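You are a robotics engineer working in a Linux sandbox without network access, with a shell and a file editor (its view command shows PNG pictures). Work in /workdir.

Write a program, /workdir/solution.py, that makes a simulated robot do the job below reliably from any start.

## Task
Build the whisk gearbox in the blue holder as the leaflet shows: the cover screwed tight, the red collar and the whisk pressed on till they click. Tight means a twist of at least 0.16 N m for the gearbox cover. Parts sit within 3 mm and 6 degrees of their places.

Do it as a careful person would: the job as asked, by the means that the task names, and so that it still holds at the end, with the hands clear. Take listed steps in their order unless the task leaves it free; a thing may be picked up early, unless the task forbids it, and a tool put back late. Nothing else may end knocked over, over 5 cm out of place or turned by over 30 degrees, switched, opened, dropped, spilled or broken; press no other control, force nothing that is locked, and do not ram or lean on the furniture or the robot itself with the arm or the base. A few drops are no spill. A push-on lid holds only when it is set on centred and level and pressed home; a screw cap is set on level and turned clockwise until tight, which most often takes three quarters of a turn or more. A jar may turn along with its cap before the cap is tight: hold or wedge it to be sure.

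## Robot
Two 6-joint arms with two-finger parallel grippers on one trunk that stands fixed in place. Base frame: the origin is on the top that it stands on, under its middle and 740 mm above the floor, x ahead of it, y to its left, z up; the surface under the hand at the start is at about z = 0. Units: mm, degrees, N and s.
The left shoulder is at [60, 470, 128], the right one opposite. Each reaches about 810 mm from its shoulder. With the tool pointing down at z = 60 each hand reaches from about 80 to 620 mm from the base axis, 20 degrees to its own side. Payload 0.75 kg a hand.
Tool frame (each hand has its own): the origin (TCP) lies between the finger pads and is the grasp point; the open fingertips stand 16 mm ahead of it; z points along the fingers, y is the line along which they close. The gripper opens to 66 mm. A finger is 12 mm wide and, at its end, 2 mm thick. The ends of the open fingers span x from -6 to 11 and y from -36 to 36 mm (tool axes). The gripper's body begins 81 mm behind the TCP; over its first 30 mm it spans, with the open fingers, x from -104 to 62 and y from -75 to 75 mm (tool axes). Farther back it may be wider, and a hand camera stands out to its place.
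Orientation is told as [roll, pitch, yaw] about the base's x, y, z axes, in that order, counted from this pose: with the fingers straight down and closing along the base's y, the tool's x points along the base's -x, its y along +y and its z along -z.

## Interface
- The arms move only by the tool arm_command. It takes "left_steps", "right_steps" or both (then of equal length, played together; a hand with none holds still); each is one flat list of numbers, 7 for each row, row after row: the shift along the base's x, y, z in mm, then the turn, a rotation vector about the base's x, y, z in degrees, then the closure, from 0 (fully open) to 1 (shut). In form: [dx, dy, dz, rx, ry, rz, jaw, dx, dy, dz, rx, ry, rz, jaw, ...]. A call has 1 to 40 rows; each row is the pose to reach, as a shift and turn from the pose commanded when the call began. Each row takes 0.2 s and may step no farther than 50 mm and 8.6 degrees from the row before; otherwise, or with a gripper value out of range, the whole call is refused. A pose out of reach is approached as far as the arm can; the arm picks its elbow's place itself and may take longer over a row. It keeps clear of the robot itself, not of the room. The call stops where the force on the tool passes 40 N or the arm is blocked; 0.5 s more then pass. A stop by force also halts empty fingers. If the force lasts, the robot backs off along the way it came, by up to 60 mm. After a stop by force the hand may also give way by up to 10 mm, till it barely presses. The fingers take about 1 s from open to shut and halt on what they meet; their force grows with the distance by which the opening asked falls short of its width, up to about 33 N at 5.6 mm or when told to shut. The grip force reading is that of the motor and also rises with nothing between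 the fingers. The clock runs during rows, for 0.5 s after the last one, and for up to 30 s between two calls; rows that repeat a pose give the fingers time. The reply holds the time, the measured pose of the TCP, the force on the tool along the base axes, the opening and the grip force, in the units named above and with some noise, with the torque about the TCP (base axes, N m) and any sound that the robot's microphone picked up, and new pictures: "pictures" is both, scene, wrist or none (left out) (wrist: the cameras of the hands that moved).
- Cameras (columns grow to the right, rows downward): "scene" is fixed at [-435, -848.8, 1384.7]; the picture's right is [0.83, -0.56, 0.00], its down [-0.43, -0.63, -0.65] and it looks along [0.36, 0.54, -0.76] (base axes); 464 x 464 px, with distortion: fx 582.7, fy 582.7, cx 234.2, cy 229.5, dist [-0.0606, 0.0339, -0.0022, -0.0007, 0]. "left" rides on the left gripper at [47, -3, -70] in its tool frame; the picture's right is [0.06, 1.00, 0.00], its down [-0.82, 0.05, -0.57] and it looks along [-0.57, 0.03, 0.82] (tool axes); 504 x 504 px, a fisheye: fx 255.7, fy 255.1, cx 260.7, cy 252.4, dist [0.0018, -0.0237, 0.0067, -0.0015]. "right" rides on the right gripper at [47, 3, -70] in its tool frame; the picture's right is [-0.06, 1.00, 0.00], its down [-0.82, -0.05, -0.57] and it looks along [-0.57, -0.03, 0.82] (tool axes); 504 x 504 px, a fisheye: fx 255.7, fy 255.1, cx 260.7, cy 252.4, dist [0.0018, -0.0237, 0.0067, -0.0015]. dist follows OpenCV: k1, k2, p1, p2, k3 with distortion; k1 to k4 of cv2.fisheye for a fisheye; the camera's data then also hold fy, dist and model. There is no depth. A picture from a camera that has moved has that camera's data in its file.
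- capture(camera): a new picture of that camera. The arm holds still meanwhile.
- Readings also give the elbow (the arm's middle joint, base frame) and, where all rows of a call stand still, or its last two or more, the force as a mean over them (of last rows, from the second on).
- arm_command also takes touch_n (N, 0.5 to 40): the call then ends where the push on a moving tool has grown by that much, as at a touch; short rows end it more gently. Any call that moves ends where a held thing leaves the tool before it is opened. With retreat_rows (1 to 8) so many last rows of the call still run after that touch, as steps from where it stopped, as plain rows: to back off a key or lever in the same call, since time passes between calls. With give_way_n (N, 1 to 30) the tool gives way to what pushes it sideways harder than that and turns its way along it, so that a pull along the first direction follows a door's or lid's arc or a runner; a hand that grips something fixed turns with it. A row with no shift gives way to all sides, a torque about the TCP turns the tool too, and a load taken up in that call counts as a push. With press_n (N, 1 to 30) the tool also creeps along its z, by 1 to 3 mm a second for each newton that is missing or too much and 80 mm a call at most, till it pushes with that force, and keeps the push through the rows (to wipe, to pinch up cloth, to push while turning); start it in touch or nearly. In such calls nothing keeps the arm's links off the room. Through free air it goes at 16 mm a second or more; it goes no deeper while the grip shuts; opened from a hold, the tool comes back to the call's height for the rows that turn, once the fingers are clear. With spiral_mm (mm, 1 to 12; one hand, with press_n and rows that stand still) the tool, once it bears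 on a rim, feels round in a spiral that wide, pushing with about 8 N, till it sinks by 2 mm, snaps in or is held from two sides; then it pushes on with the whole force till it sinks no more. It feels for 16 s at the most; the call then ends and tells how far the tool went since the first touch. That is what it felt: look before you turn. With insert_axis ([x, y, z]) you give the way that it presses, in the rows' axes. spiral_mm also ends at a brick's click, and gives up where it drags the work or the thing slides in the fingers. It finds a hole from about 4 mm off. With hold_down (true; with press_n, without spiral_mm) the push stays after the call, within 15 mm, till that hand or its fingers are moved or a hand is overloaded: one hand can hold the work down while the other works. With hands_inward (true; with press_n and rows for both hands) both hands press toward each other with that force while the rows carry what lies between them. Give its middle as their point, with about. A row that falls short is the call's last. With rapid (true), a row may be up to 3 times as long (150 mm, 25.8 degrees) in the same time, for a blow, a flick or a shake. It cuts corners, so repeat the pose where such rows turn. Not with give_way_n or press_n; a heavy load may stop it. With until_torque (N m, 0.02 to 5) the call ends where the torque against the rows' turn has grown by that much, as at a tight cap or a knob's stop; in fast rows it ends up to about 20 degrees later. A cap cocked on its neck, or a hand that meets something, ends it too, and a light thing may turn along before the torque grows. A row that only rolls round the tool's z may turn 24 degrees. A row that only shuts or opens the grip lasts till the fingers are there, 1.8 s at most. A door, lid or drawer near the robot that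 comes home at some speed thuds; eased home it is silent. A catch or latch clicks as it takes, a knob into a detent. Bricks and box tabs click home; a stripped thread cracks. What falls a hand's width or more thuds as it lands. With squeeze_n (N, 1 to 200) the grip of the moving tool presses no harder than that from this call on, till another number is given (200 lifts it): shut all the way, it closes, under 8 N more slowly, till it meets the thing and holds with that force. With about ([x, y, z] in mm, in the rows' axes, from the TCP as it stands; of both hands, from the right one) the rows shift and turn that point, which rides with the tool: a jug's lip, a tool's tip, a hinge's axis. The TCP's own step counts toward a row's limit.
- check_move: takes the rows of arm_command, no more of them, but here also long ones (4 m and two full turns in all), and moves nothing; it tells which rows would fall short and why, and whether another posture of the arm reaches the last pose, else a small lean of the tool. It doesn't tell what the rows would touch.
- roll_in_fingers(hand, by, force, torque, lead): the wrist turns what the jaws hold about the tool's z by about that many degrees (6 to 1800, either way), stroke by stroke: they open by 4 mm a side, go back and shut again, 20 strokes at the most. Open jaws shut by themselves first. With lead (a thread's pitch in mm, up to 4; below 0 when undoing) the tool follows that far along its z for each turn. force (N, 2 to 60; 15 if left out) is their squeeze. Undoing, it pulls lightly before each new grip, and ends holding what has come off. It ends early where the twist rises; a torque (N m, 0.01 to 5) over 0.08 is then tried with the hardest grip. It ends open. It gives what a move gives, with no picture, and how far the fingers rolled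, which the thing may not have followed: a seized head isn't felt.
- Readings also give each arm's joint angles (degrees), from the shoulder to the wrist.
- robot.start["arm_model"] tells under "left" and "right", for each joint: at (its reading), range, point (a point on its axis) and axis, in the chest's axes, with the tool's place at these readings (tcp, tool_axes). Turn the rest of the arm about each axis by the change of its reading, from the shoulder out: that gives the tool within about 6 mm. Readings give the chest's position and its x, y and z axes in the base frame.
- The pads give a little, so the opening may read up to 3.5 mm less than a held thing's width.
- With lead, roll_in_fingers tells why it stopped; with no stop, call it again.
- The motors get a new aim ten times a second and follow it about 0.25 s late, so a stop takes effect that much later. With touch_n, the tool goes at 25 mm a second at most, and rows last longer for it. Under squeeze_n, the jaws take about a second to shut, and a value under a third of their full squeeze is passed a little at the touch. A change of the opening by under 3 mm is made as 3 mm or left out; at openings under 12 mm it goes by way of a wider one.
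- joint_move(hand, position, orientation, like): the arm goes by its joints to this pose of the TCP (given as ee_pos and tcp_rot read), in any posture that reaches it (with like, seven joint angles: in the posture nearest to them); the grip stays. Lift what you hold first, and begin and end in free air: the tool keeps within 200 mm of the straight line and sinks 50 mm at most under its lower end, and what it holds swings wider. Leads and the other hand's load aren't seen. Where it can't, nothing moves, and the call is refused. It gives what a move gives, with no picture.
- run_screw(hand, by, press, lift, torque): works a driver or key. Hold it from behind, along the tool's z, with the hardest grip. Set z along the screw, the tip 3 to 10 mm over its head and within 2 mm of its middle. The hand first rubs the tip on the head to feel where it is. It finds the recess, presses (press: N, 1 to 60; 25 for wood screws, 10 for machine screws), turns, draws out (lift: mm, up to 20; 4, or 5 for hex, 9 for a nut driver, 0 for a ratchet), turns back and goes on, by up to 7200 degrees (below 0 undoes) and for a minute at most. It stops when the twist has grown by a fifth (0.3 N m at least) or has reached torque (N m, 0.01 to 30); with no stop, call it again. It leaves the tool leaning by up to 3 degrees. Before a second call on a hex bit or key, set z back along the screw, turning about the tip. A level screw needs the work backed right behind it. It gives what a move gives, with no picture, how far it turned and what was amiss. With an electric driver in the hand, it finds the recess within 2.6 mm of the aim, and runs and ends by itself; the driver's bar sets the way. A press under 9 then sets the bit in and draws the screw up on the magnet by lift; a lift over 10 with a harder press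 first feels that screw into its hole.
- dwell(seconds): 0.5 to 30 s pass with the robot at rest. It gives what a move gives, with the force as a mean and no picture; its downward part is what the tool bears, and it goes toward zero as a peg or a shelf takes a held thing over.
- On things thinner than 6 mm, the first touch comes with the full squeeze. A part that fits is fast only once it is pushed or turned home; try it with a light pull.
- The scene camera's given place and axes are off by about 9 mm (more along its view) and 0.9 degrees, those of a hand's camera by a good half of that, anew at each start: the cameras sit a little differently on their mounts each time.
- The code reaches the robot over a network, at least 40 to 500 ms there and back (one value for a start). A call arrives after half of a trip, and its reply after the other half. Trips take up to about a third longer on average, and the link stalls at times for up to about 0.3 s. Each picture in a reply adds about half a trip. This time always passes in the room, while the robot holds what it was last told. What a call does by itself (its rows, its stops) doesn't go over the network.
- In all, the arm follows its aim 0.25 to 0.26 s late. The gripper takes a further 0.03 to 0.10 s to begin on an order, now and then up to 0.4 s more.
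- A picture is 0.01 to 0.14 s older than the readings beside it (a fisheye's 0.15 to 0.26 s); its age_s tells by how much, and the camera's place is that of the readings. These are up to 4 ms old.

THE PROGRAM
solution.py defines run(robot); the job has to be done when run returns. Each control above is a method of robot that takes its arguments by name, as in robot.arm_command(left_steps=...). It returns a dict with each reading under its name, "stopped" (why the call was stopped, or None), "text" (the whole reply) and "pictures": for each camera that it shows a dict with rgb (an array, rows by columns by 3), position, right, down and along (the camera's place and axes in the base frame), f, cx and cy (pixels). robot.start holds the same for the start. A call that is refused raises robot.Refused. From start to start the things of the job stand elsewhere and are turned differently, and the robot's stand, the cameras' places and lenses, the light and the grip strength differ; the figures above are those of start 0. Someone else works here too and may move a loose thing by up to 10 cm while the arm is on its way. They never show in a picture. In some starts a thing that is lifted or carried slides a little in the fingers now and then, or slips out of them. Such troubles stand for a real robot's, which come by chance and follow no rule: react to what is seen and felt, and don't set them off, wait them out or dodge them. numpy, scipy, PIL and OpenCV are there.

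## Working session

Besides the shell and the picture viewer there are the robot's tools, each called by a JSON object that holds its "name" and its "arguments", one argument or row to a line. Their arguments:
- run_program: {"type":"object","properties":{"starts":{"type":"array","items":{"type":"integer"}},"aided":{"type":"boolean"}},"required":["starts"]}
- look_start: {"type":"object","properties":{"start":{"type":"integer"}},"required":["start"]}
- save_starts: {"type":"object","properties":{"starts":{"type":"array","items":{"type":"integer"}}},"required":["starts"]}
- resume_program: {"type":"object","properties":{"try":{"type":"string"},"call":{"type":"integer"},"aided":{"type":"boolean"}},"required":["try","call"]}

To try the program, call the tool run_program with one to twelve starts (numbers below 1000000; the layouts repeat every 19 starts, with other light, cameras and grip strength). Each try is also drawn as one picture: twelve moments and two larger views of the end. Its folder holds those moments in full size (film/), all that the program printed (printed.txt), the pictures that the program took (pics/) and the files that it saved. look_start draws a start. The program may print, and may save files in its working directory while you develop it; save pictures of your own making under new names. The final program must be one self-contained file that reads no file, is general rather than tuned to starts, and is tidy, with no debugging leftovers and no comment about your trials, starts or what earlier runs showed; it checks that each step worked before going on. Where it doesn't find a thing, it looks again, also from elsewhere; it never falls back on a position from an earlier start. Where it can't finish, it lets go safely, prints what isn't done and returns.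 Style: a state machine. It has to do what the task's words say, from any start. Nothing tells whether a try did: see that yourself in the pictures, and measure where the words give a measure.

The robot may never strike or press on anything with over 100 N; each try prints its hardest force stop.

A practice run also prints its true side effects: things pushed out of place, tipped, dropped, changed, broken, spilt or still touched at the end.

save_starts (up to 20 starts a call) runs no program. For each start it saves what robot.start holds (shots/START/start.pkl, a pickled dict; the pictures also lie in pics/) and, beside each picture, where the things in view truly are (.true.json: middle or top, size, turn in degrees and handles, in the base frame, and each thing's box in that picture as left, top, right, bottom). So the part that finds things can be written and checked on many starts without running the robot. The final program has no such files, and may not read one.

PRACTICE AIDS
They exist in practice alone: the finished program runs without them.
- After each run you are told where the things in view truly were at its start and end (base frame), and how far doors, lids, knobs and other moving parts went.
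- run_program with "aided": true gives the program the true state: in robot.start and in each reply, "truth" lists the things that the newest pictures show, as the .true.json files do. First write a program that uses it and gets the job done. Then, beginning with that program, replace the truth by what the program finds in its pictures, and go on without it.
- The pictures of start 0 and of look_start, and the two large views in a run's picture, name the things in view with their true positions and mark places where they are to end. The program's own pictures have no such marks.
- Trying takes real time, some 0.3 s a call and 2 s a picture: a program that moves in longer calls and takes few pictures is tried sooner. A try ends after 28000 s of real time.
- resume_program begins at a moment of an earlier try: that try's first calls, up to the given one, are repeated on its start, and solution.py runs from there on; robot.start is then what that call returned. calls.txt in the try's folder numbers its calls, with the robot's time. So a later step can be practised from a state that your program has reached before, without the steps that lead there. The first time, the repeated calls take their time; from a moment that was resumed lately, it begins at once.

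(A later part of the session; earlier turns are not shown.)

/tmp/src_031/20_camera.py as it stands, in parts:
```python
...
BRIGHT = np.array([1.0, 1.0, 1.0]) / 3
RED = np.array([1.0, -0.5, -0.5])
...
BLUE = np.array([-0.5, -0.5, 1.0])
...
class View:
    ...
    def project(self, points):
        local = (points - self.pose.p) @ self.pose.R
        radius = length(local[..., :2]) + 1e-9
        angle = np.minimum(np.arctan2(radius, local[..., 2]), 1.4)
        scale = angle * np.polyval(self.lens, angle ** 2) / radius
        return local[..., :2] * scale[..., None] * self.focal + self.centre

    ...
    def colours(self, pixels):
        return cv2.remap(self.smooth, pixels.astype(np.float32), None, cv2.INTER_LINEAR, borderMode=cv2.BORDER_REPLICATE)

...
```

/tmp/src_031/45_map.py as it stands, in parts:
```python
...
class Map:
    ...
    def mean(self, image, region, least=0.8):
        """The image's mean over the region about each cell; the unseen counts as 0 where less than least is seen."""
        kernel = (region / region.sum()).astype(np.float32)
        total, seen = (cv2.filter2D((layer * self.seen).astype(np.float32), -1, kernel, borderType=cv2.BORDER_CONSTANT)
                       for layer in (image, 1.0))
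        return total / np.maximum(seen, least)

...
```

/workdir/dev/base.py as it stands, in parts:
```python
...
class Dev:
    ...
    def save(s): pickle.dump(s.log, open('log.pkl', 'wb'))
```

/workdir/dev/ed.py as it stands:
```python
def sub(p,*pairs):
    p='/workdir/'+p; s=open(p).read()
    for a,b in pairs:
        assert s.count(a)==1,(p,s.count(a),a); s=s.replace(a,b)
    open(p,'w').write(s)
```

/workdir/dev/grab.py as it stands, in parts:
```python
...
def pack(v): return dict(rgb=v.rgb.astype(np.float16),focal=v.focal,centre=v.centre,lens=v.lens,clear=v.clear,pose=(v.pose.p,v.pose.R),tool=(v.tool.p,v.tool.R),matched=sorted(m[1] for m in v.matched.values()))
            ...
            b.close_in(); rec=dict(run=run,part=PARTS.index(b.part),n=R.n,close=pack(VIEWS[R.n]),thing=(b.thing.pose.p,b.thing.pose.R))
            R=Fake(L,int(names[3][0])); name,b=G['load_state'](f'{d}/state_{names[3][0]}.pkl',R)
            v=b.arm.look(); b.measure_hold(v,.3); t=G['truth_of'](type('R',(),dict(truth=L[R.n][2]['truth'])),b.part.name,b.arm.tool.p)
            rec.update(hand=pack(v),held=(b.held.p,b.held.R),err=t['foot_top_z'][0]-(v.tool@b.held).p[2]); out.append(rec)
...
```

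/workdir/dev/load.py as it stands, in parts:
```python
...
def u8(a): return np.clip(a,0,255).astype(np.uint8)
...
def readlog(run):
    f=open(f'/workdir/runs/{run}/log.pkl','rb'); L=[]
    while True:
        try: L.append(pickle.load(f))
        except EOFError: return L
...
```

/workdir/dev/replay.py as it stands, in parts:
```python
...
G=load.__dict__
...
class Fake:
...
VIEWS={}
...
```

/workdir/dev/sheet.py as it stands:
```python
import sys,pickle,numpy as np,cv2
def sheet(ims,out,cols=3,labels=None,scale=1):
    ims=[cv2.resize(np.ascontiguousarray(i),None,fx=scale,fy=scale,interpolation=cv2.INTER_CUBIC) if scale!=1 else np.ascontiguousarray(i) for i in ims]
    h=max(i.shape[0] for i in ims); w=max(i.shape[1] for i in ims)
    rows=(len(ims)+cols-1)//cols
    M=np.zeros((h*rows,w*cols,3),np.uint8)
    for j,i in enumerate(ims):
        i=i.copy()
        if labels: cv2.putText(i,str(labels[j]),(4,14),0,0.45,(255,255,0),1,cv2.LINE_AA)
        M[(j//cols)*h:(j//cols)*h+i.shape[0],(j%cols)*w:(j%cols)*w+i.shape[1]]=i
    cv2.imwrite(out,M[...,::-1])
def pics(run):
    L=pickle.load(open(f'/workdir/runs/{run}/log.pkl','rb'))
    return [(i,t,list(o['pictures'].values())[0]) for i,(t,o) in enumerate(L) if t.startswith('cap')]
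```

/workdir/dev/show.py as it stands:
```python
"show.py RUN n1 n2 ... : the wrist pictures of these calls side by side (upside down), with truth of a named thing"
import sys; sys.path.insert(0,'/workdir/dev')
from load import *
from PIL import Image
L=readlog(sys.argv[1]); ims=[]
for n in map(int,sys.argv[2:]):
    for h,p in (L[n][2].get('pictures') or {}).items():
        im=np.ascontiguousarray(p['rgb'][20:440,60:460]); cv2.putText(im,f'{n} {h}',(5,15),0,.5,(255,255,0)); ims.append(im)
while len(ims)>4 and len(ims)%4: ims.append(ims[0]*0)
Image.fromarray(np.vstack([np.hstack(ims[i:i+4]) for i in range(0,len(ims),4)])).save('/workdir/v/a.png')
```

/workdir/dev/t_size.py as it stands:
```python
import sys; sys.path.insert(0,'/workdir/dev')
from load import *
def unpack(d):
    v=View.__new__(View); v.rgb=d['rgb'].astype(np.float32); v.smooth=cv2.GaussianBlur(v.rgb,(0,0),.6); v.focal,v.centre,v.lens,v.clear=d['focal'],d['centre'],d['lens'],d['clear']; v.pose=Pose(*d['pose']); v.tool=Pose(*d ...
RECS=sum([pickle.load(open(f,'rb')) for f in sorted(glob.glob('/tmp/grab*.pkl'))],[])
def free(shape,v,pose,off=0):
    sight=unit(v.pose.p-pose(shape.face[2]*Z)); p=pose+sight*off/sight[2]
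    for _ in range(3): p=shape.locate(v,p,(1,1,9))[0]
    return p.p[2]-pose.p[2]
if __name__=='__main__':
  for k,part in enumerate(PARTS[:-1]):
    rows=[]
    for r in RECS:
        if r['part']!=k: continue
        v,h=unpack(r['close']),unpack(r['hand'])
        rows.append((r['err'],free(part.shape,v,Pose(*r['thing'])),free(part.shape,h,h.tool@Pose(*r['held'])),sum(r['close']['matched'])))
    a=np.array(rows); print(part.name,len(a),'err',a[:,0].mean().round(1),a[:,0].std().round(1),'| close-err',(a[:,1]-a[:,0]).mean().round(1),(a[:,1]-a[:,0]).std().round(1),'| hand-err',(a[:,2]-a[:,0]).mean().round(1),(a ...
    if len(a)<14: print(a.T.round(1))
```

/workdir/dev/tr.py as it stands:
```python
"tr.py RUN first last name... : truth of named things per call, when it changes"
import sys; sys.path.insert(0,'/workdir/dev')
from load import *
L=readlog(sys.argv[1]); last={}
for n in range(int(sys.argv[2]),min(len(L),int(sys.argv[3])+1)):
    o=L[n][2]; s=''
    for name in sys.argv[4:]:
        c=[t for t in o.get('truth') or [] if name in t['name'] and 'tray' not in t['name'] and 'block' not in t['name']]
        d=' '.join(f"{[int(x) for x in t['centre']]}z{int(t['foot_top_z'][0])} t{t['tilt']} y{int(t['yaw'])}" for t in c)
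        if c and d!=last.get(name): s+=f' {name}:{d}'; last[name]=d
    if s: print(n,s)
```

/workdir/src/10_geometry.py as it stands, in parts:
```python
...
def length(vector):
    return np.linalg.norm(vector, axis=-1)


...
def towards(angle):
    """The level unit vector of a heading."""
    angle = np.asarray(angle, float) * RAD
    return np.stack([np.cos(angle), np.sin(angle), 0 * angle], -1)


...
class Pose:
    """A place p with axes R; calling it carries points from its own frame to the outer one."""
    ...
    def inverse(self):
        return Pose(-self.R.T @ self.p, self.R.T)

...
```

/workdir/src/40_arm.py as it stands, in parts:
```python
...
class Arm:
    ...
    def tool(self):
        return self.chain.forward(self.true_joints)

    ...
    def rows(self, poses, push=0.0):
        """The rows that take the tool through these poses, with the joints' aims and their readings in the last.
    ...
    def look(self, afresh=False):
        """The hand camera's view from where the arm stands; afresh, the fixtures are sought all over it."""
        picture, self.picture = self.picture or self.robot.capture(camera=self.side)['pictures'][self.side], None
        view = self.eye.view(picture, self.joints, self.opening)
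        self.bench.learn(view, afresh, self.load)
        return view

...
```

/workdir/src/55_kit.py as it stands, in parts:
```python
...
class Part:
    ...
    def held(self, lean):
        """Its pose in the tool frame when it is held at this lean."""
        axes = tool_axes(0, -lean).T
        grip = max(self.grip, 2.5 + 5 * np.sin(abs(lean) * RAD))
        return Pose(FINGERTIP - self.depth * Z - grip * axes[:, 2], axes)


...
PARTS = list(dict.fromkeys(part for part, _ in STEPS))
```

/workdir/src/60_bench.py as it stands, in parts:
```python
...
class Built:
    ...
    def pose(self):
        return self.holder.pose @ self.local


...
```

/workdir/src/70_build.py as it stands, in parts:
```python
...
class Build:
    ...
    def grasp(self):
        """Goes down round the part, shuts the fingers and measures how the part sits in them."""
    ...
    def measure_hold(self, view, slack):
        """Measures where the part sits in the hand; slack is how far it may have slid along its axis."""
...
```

```bash
cd /workdir; cat > /tmp/a.py <<'E'
import sys; sys.path.insert(0,'/workdir/dev')
from load import *
for run,ns in (('032_start6',(341,342,343,350,368,369,370,371)),('032_start15',(432,433,434,450,462,463)),('032_start15',(25,26))):
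    L=readlog(run)
    for n in ns:
        name,k,o=L[n]; print(run,n,name,list(k)[0],len(list(k.values())[0])//7,(o['text'][:330] if name=='check_move' else (o.get('right_joint angles'),o.get('right_ee_pos'),o.get('left_ee_pos'))))
E
python /tmp/a.py; sed -n '/^3[34][0-9] /p' runs/032_start13/moves.txt | cut -c1-170 | sed -n 1,14p;  python dev/tr.py 032_start13 330 345 whisk; python dev/show.py 032_start13 333 335 337 343; grep -A9 reach_top runs/032_start{2,7,14,17}/out.txt | grep -E 'whisk' | grep -E 'reach_top|press' | cut -c1-200
```

```text
032_start6 341 arm_command right_steps 12 ([49.3, 54.7, 0.0, 44.9, 57.3, 123.7, -116.5], [247.6, -37.0, 132.5], [238.5, 301.1, 200.7])
032_start6 342 check_move right_steps 24 right hand would fall short: row 2, 3, 4, 5 (row 2: joint 5 at its end (1 is at the shoulder); short by 31.0 mm and 0.0 degrees; another posture of the arm reaches the last pose)
032_start6 343 check_move right_steps 24 right hand would fall short: row 2, 3, 4, 5 (row 2: joint 5 at its end (1 is at the shoulder); short by 31.0 mm and 0.0 degrees; another posture of the arm reaches the last pose)
032_start6 350 check_move right_steps 28 right hand would fall short: row 2, 3, 4, 5 (row 2: joint 5 at its end (1 is at the shoulder); short by 31.0 mm and 0.0 degrees; another posture of the arm reaches the last pose)
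032_start6 368 check_move right_steps 34 right hand would fall short: row 2, 3, 4, 5 (row 2: joint 5 at its end (1 is at the shoulder); short by 31.0 mm and 0.0 degrees; another posture of the arm reaches the last pose)
032_start6 369 check_move right_steps 39 right hand would fall short: row 3, 4, 5, 6, 7, 8, 9, 10, 11 (row 3: joint 5 at its end (1 is at the shoulder); short by 16.0 mm and 0.0 degrees; another posture of the arm reaches the last pose)
032_start6 370 arm_command right_steps 3 ([49.3, 55.0, 0.0, 44.8, 57.4, 123.7, -116.2], [248.1, -36.7, 131.0], [238.4, 301.1, 200.8])
032_start6 371 check_move right_steps 25 right hand would fall short: row 2, 3, 4, 5, 6 (row 2: joint 5 at its end (1 is at the shoulder); short by 11.0 mm and 1.0 degrees; another posture of the arm reaches the last pose)
032_start15 432 arm_command right_steps 12 ([49.0, 54.3, 0.0, 44.6, 56.7, 125.1, -118.2], [250.6, -42.7, 137.9], [243.2, 303.4, 202.8])
032_start15 433 check_move right_steps 24 right hand would fall short: row 1, 2, 3, 4, 5, 6 (row 1: joint 5 at its end (1 is at the shoulder); short by 22.0 mm and 1.0 degrees; another posture of the arm reaches the last pose)
032_start15 434 check_move right_steps 26 right hand would fall short: row 1, 2, 3, 4, 5, 6 (row 1: joint 5 at its end (1 is at the shoulder); short by 22.0 mm and 1.0 degrees; another posture of the arm reaches the last pose)
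032_start15 450 check_move right_steps 31 right hand would fall short: row 2, 3, 4, 5, 6, 7 (row 2: joint 5 at its end (1 is at the shoulder); short by 31.0 mm and 0.0 degrees; another posture of the arm reaches the last pose)
032_start15 462 check_move right_steps 24 right hand would fall short: row 1, 2, 3, 4, 5, 6 (row 1: joint 5 at its end (1 is at the shoulder); short by 22.0 mm and 1.0 degrees; another posture of the arm reaches the last pose)
032_start15 463 arm_command right_steps 3 ([48.9, 54.5, 0.0, 44.2, 57.0, 125.3, -118.2], [251.2, -42.5, 138.2], [243.2, 303.4, 202.8])
032_start15 25 arm_command right_steps 3 ([68.7, 30.5, 0.0, 88.9, 22.1, 72.7, -121.6], [149.4, -43.6, 26.1], [241.2, 307.7, 201.4])
032_start15 26 arm_command right_steps 3 ([68.7, 30.5, 0.0, 89.0, 22.1, 72.7, -121.6], [149.3, -43.7, 26.1], [241.2, 307.8, 201.4])
330 r 6 goal [256.8   2.4 118.4] err [ 0.6  0.6  2.3  0.5  0.1 -0.3] F [0.  1.4 9.5] op 12.5 q [  45.8   28.4  103.6   92.6   70.  -131.9] {'contact': True, 'push': 6} 
331 r 1 goal [257.5   3.  120.7] err [-0.  -0.   0.  -0.   0.1 -0. ] F [2.6 2.  4.7] op 12.5 q [  45.8   28.4  103.6   92.6   70.  -131.8]  
333 r 10 goal [279.3 -35.5 129.5] err [-0.7  0.3  2.5  0.3  0.   0.1] F [ 5.6  5.4 -4.1] op 22.3 q [  39.9   25.7  106.2   88.9   74.6 -131.8]  
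335 r 39 goal [ 240. -300.  200.] err [-1.8  0.8  2.1 -0.3 -0.3  0.4] F [2.1 0.9 3.6] op 22.3 q [ 44.  -21.8 117.3   0.1  84.4  23.8]  
337 l 19 goal [256.2   6.8 257.6] err [-0.6 -0.7  1.3 -0.1 -0.1 -0.4] F [  5.9 -15.    6.6] op 11.9 q [68.5 23.1 52.3 -3.4 94.1 23.4]  
338 l 3 goal [256.2   6.8 248.6] err [ 0.6 -0.2  1.1 -0.2 -0.2 -0.1] F [  5.6 -15.    7. ] op 11.9 q [68.4 22.2 55.3 -3.4 91.9 23.8]  
339 l 9 goal [256.2   6.8 241.6] err [-0.9  1.7 -6.6  0.9  0.4  0.2] F [  4.3 -11.9   5.6] op 11.9 q [68.5 22.1 58.2 -3.4 90.4 24.3] {'contact': True, 'push': 12} 
340 l 9 goal [256.2   6.8 241.6] err [-1.3  2.5 -0.9  0.4  0.3  0.3] F [ 1.  -2.5  3.9] op 11.9 q [68.5 21.7 57.8 -3.3 90.7 24.4] {'contact': True, 'push': 18} 
341 l 9 goal [256.2   6.8 241.6] err [  2.1  -1.7 -20.3   2.3   0.7   0.4] F [ 1.6 -2.6  4.4] op 11.9 q [68.4 23.9 57.8 -3.6 90.4 24.4] {'contact': True, 'push': 24} 
342 l 9 goal [256.2   6.8 263.6] err [-2.2  0.8  3.1  0.3  0.2  0. ] F [ 0.8  0.4 -2.7] op 11.9 q [68.7 23.4 49.9 -3.4 96.7 23.8]  
345 l 7 goal [214.6  36.5 158.9] err [-0.6 -1.  -1.4 -0.  -0.3 -0.1] F [  4.6 -13.    1.8] op 66.1 q [70.1 20.3 75.2  1.3 85.1 40.9]  
347 l 13 goal [240. 300. 200.] err [-2.2  1.3  0.   0.1  0.1  0.1] F [ 4.7 -4.4  3.1] op 66.1 q [ 42.9 -21.6 117.    1.6  85.4  23.9]  
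349 r 15 goal [ 548.1 -257.2   56.8] err [ 3.  -2.2 -3.8 -1.   0.2 -0.2] F [3.  0.1 4. ] op 31.3 q [14.8 52.4 43.2 23.4 98.1 61.5]  
330  whisk:[247, 12, 157]z86 t2 y-77
332  whisk:[248, 12, 157]z86 t2 y-77
339  whisk:[243, 17, 157]z84 t6 y-76
340  whisk:[247, 13, 156]z85 t4 y-76
341  whisk:[242, 18, 157]z84 t8 y-76
342  whisk:[247, 13, 157]z85 t4 y-75
runs/032_start2/out.txt: 366 t 866.1 reach_top  wire whisk   r op 11.5 F[ 8.3 16.7  7.5] lean12 TRUE[250, 10, 156] z87 tilt0 yaw-22  
runs/032_start2/out.txt- 372 t 877.9 press      wire whisk   r op 11.5 F[ -5.6 -14.1  -7.1] TRUE[251, 10, 151] z81 tilt1 yaw-22  
runs/032_start7/out.txt: 338 t 846.9 reach_top  wire whisk   l op 12.5 F[-5.4 11.  -5.8] lean11 TRUE[248, 7, 157] z86 tilt2 yaw49  
runs/032_start7/out.txt- 345 t 863.9 press      wire whisk   l op 12.5 F[-3.9 10.3 -7. ] TRUE[249, 7, 151] z81 tilt2 yaw49  
runs/032_start14/out.txt: 383 t 909.9 reach_top  wire whisk   r op 12.2 F[ 5.  13.8  5.3] lean0 TRUE[200, -38, 157] z87 tilt1 yaw-75  
runs/032_start14/out.txt- 390 t 927.4 press      wire whisk   r op 11.6 F[-1.  -6.1 -4.9] TRUE[200, -38, 151] z81 tilt1 yaw-74  
runs/032_start17/out.txt: 331 t 831.6 reach_top  wire whisk   l op 12.6 F[  3.2 -12.2   4.8] lean12 TRUE[149, 107, 156] z85 tilt2 yaw44  
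runs/032_start17/out.txt- 335 t 841.0 press      wire whisk   l op 12.6 F[ 0.1  1.6 -5.1] TRUE[149, 108, 151] z81 tilt2 yaw43  
```

View /workdir/v/a.png

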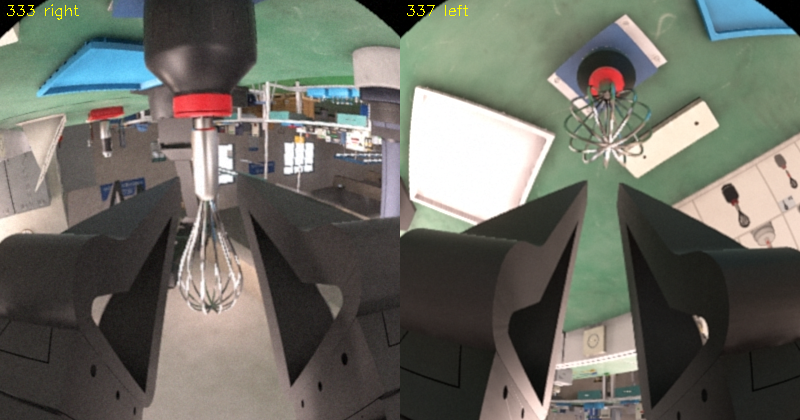

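```bash
cd /workdir; cat src/45_map.py | sed -n 1,30p; cat > /tmp/a.py <<'E'
import sys; sys.path.insert(0,'/workdir/dev')
from t_size import *
from PIL import Image
ims=[];rows=[]
for r in RECS:
    if r['part']!=0: continue
    row=[r['err']]
    for key in ('close','hand'):
        v=unpack(r[key]); pose=Pose(*r['thing']) if key=='close' else v.tool@Pose(*r['held'])
        rad=np.arange(3.5,8.01,.1); ang=np.arange(0,360,2.5)
        P=pose(rad[:,None,None]*towards(ang)+18*Z); px=v.project(P); C=v.colours(px)
        dist=length(pose(18*Z)-v.pose.p)
        for w in (RED+BRIGHT,-BLUE,BRIGHT):
            I=C@w; F=np.abs(np.fft.rfft(I,axis=1)); n=10+F[15:30,10:30].sum(0).argmax(); A=F[:,n]**2
            c=(A*rad).sum()/A.sum(); row.append(dist*(c/5.7-1))
        I=np.median(C@-BLUE,1); g=-np.gradient(I); g=np.maximum(g,0)**2; row.append(dist*((g*rad).sum()/g.sum()/5.7-1))
        c=v.project(pose(18*Z)).astype(int); ims.append(cv2.resize(u8(v.rgb[c[1]-28:c[1]+28,c[0]-28:c[0]+28]),None,fx=3,fy=3,interpolation=cv2.INTER_CUBIC))
    rows.append(row)
a=np.array(rows); print(n); print(a.round(1)); d=a[:,1:]-a[:,:1]; print(d.mean(0),d.std(0))
Image.fromarray(np.vstack([np.hstack(ims[::2]),np.hstack(ims[1::2])])).save('/workdir/v/a.png')
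E
python /tmp/a.py
```

```text
# ---------------------------------------------------------------- the bench from above

def ramp(values, low, high):
    return np.clip((values - low) / (high - low), 0, 1)


def grain(rgb):
    """The products of an image's slopes down and across, scaled to reach 1 on any clear edge."""
    down, across = (cv2.Sobel(np.log(rgb + 30), cv2.CV_32F, k, 1 - k) for k in (0, 1))
    products = np.stack([dot(down, down), dot(down, across), dot(across, across)], -1)
    return products / (products[..., :1] + products[..., 2:] + 0.3)


def grain_weights(tangents):
    """Weights for grain that reward an edge along these tangents, given down and across, and punish one athwart."""
    down, across = np.moveaxis(unit(tangents), -1, 0)
    return np.stack([across ** 2 - down ** 2 / 2, -3 * down * across, down ** 2 - across ** 2 / 2], -1)


class Map:
    """Views laid onto a level plane; each cell comes from the view that shows it best."""

    def __init__(self, views, height, cell):
        self.cell, self.grain = cell, None
        self.points = np.stack(np.meshgrid(np.arange(-120, 600, cell), np.arange(-560, 560, cell), [height],
                                           indexing='ij'), -1)[:, :, 0]
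        self.rgb, self.sharpness = np.zeros(self.points.shape, np.float32), np.zeros(self.points.shape[:2])
        for view in views:
            pixels = view.project(self.points)
            sharpness = view.is_clear(pixels) * (view.pose.p[2] - height) / length(self.points - view.pose.p) ** 2
18
[[ 2.5  9.7 12.2  9.3 12.3  5.8  7.   5.6  6.2]
 [ 8.4  5.   6.   4.8 17.3  4.7  6.1  4.5 15.9]
 [-0.7  3.4 16.6  2.6 13.   6.9 11.1  6.5  4.3]
 [-2.4 10.4 12.6  9.9 10.1  8.9 11.2  8.5  4.3]
 [-2.1  7.5  9.   6.9  9.1  3.4  5.2  2.9  2.8]
 [-0.4  9.1 12.9  8.4 12.2  7.3 10.   6.7  4.8]
 [ 1.5  8.7 12.   7.9  9.9  8.6  3.3  8.4  4.1]
 [ 1.3  8.  14.7  7.2 13.2  3.9  4.9  4.1  3.8]
 [ 2.8  7.4 16.4  7.4 14.7  8.2  9.1  8.3  7.6]
 [-0.4  3.4 11.6  2.9  9.1  6.6  8.4  6.2  4.4]
 [ 0.2  6.8  7.4  6.4  8.2  5.7  6.1  5.6  4.1]]
[ 6.24 10.98  5.73 10.76  5.39  6.51  5.14  4.68] [3.97 4.95 3.88 1.84 3.62 4.36 3.55 1.44]
```

View /workdir/v/a.png

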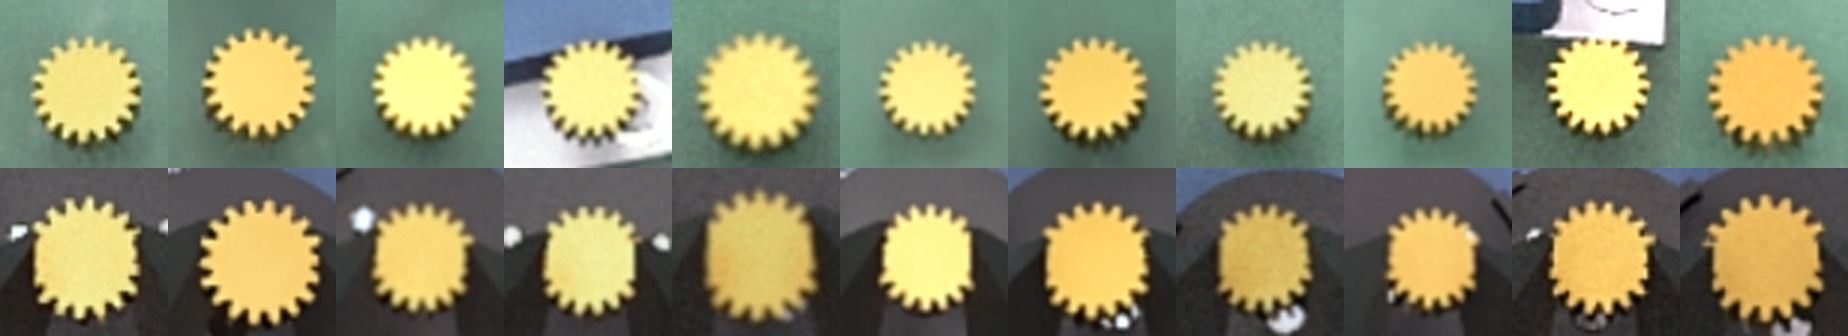

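```bash
cd /workdir; python - <<'E'
import sys; sys.path.insert(0,'dev')
from ed import sub
sub('dev/grab.py',("v=b.arm.look(); b.measure_hold(v,.3);","rec['before']=(b.held.p,b.held.R); v=b.arm.look(); b.measure_hold(v,.3);"),
("""            R=Fake(L,int(names[3][0]))""","""            R=Fake(L,int(names[1][0])); name,b=G['load_state'](f'{d}/state_{names[1][0]}.pkl',R); b.grasp(); rec['grasp']=pack(VIEWS[R.n]); p=b.arm.tool.inverse()@b.thing.pose; rec['guess']=(p.p,p.R)
            R=Fake(L,int(names[3][0]))"""))
E
(python dev/grab.py /tmp/grab1.pkl '032_start1[1-7]' &) ; python dev/grab.py /tmp/grab2.pkl '032_start?'; sleep 4; cat > /tmp/a.py <<'E'
import sys; sys.path.insert(0,'/workdir/dev')
from t_size import *
for k,part in enumerate(PARTS):
    rs=[r for r in RECS if r['part']==k]
    print(part.name,'\n grasp-guess',np.array([r['before'][0][0]-r['guess'][0][0] for r in rs]).round(1),'\n aim-grasp',np.array([r['held'][0][0]-r['before'][0][0] for r in rs]).round(1))
E
python /tmp/a.py
```

```text
67
74
brass pinion 
 grasp-guess [ 0.3 -0.2  0.8  0.1 -0.2  0.2  0.4  0.2  0.6  0.1  0.4] 
 aim-grasp [ 0.1  0.9 -0.1  0.3 -0.2  0.1  0.1  0.1 -0.1  0.6  0.2]
white planet gear 
 grasp-guess [-0.  -0.6 -0.3 -0.1 -0.1 -0.1 -0.2 -0.2 -0.2  0.2 -0.6 -0.3 -0.1 -0.3 -0.  -0.4  0.1 -0.1 -0.2 -0.7 -0.6 -0.4 -0.1  0.2  0.  -0.1  0.4 -0.  -0.1 -0.5] 
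 aim-grasp [-0.1 -0.  -0.  -0.1 -0.  -0.  -0.  -0.1  0.1 -0.  -0.1 -0.1 -0.  -0.1 -0.1 -0.1 -0.1 -0.   0.  -0.1  0.1 -0.1 -0.  -0.  -0.   0.   0.  -0.  -0.  -0. ]
yellow bell gear 
 grasp-guess [-0.2 -1.8 -0.1 -0.  -0.3 -0.1  0.3 -0.2 -0.3  0.5  0. ] 
 aim-grasp [-0.  -0.   0.1  0.2 -0.3  0.   0.1  3.6  0.2 -0.1  0.2]
pin deck 
 grasp-guess [-0.4 -0.   0.  -0.2 -0.2 -0.6 -0.2  0.1 -0.3  0. ] 
 aim-grasp [-0.3 -0.   0.7 -0.4 -0.5 -0.1 -0.   3.7  0.6 -0.4]
black planet gear 
 grasp-guess [ 0.   0.3  0.1 -0.5  0.1  0.2 -0.2  0.  -0.4  0.3  0.3 -0.1  0.4 -0.3 -0.6 -0.  -0.1 -0.1  0.3 -0.1 -0.2 -0.2  0.1  0.   0.   0.1 -0.2 -0.4 -0. ] 
 aim-grasp [-0.1 -0.  -0.3 -0.3 -0.2 -0.3  0.  -0.3 -0.1 -0.3 -0.1 -0.3 -0.2 -0.1  0.1 -0.2 -0.2 -0.1 -0.2 -0.2 -0.3  0.1 -0.2 -0.2  1.4 -0.2 -3.6  0.7  0.1]
spindle gear 
 grasp-guess [-0.1  0.1 -0.2 -0.3 -0.8 -0.1  0.6  0.1 -0.5] 
 aim-grasp [ 0.  -0.3  0.4 -0.1  0.2 -0.1 -0.1  0.2  0. ]
brass bush 
 grasp-guess [-0.3 -0.1 -0.2  0.4 -0.1 -0.   0.4  0.5 -0. ] 
 aim-grasp [ 2.1  0.8 -0.3 -0.4 -0.3 -0.1 -0.8  0.2  0.6]
spindle bearing 
 grasp-guess [-0.6 -0.5  0.1 -0.  -0.2 -0.1 -0.2  0.1] 
 aim-grasp [-0.  -0.1 -0.3 -0.   0.   0.   0.  -0.2]
gearbox cover 
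 grasp-guess [-0.3  0.1 -0.1  0.2  0.3 -0.6  0.2 -0.1] 
 aim-grasp [ 0.2 -0.1  0.1 -0.1  0.1  0.3  0.1 -0.5]
nose collar 
 grasp-guess [ 0.  -0.3 -2.7 -0.   0.2 -0.2 -0.1] 
 aim-grasp [0.4 0.5 0.9 0.1 0.1 0.6 0. ]
wire whisk 
 grasp-guess [ 0.5 -0.   0.1 -1.8  0.5  0.1  0.3  0.2 -0.2] 
 aim-grasp [-0.   0.1  0.   1.8  2.9 -0.  -0.1  0.1  0. ]
```

```bash
cd /workdir; wc -l src/*.py dev/*.py; ls runs | tail -15
```

```text
   190 src/10_geometry.py
   189 src/20_camera.py
   239 src/30_calibration.py
   214 src/40_arm.py
    79 src/45_map.py
   251 src/50_parts.py
    72 src/55_kit.py
   211 src/60_bench.py
   462 src/70_build.py
    73 dev/ba.py
    32 dev/ba2.py
    44 dev/ba3.py
    32 dev/base.py
    32 dev/cam.py
    22 dev/col.py
    23 dev/collect.py
    64 dev/dry.py
    18 dev/e1.py
    33 dev/e2.py
    26 dev/e3.py
    45 dev/e4.py
    35 dev/e5.py
     5 dev/ed.py
    45 dev/edges.py
    36 dev/fing.py
    23 dev/grab.py
    29 dev/hook.py
    33 dev/kin.py
    30 dev/load.py
    26 dev/model.py
    19 dev/mot.py
    20 dev/plot.py
    43 dev/replay.py
    14 dev/sheet.py
    10 dev/show.py
    17 dev/sm.py
    27 dev/t_cal.py
    31 dev/t_col.py
    26 dev/t_cov.py
    28 dev/t_dim.py
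    13 dev/t_dim2.py
     6 dev/t_find.py
    16 dev/t_hold.py
    11 dev/t_lay.py
    17 dev/t_map.py
     9 dev/t_mot.py
    21 dev/t_mot2.py
    13 dev/t_mot3.py
    18 dev/t_parts.py
    11 dev/t_plan.py
    18 dev/t_size.py
    21 dev/t_survey.py
    14 dev/t_tint.py
     4 dev/t_tray.py
    17 dev/t_vis.py
    11 dev/tr.py
    72 dev/trace.py
    78 dev/x1.py
    24 dev/x2.py
    11 dev/x3.py
    36 dev/x4.py
    15 dev/x5.py
     2 dev/y1.py
    11 dev/zerr.py
  3317 total
031_start2
031_start3
031_start4
032_start10
032_start11
032_start12
032_start13
032_start14
032_start15
032_start17
032_start2
032_start4
032_start6
032_start7
032_start8
```

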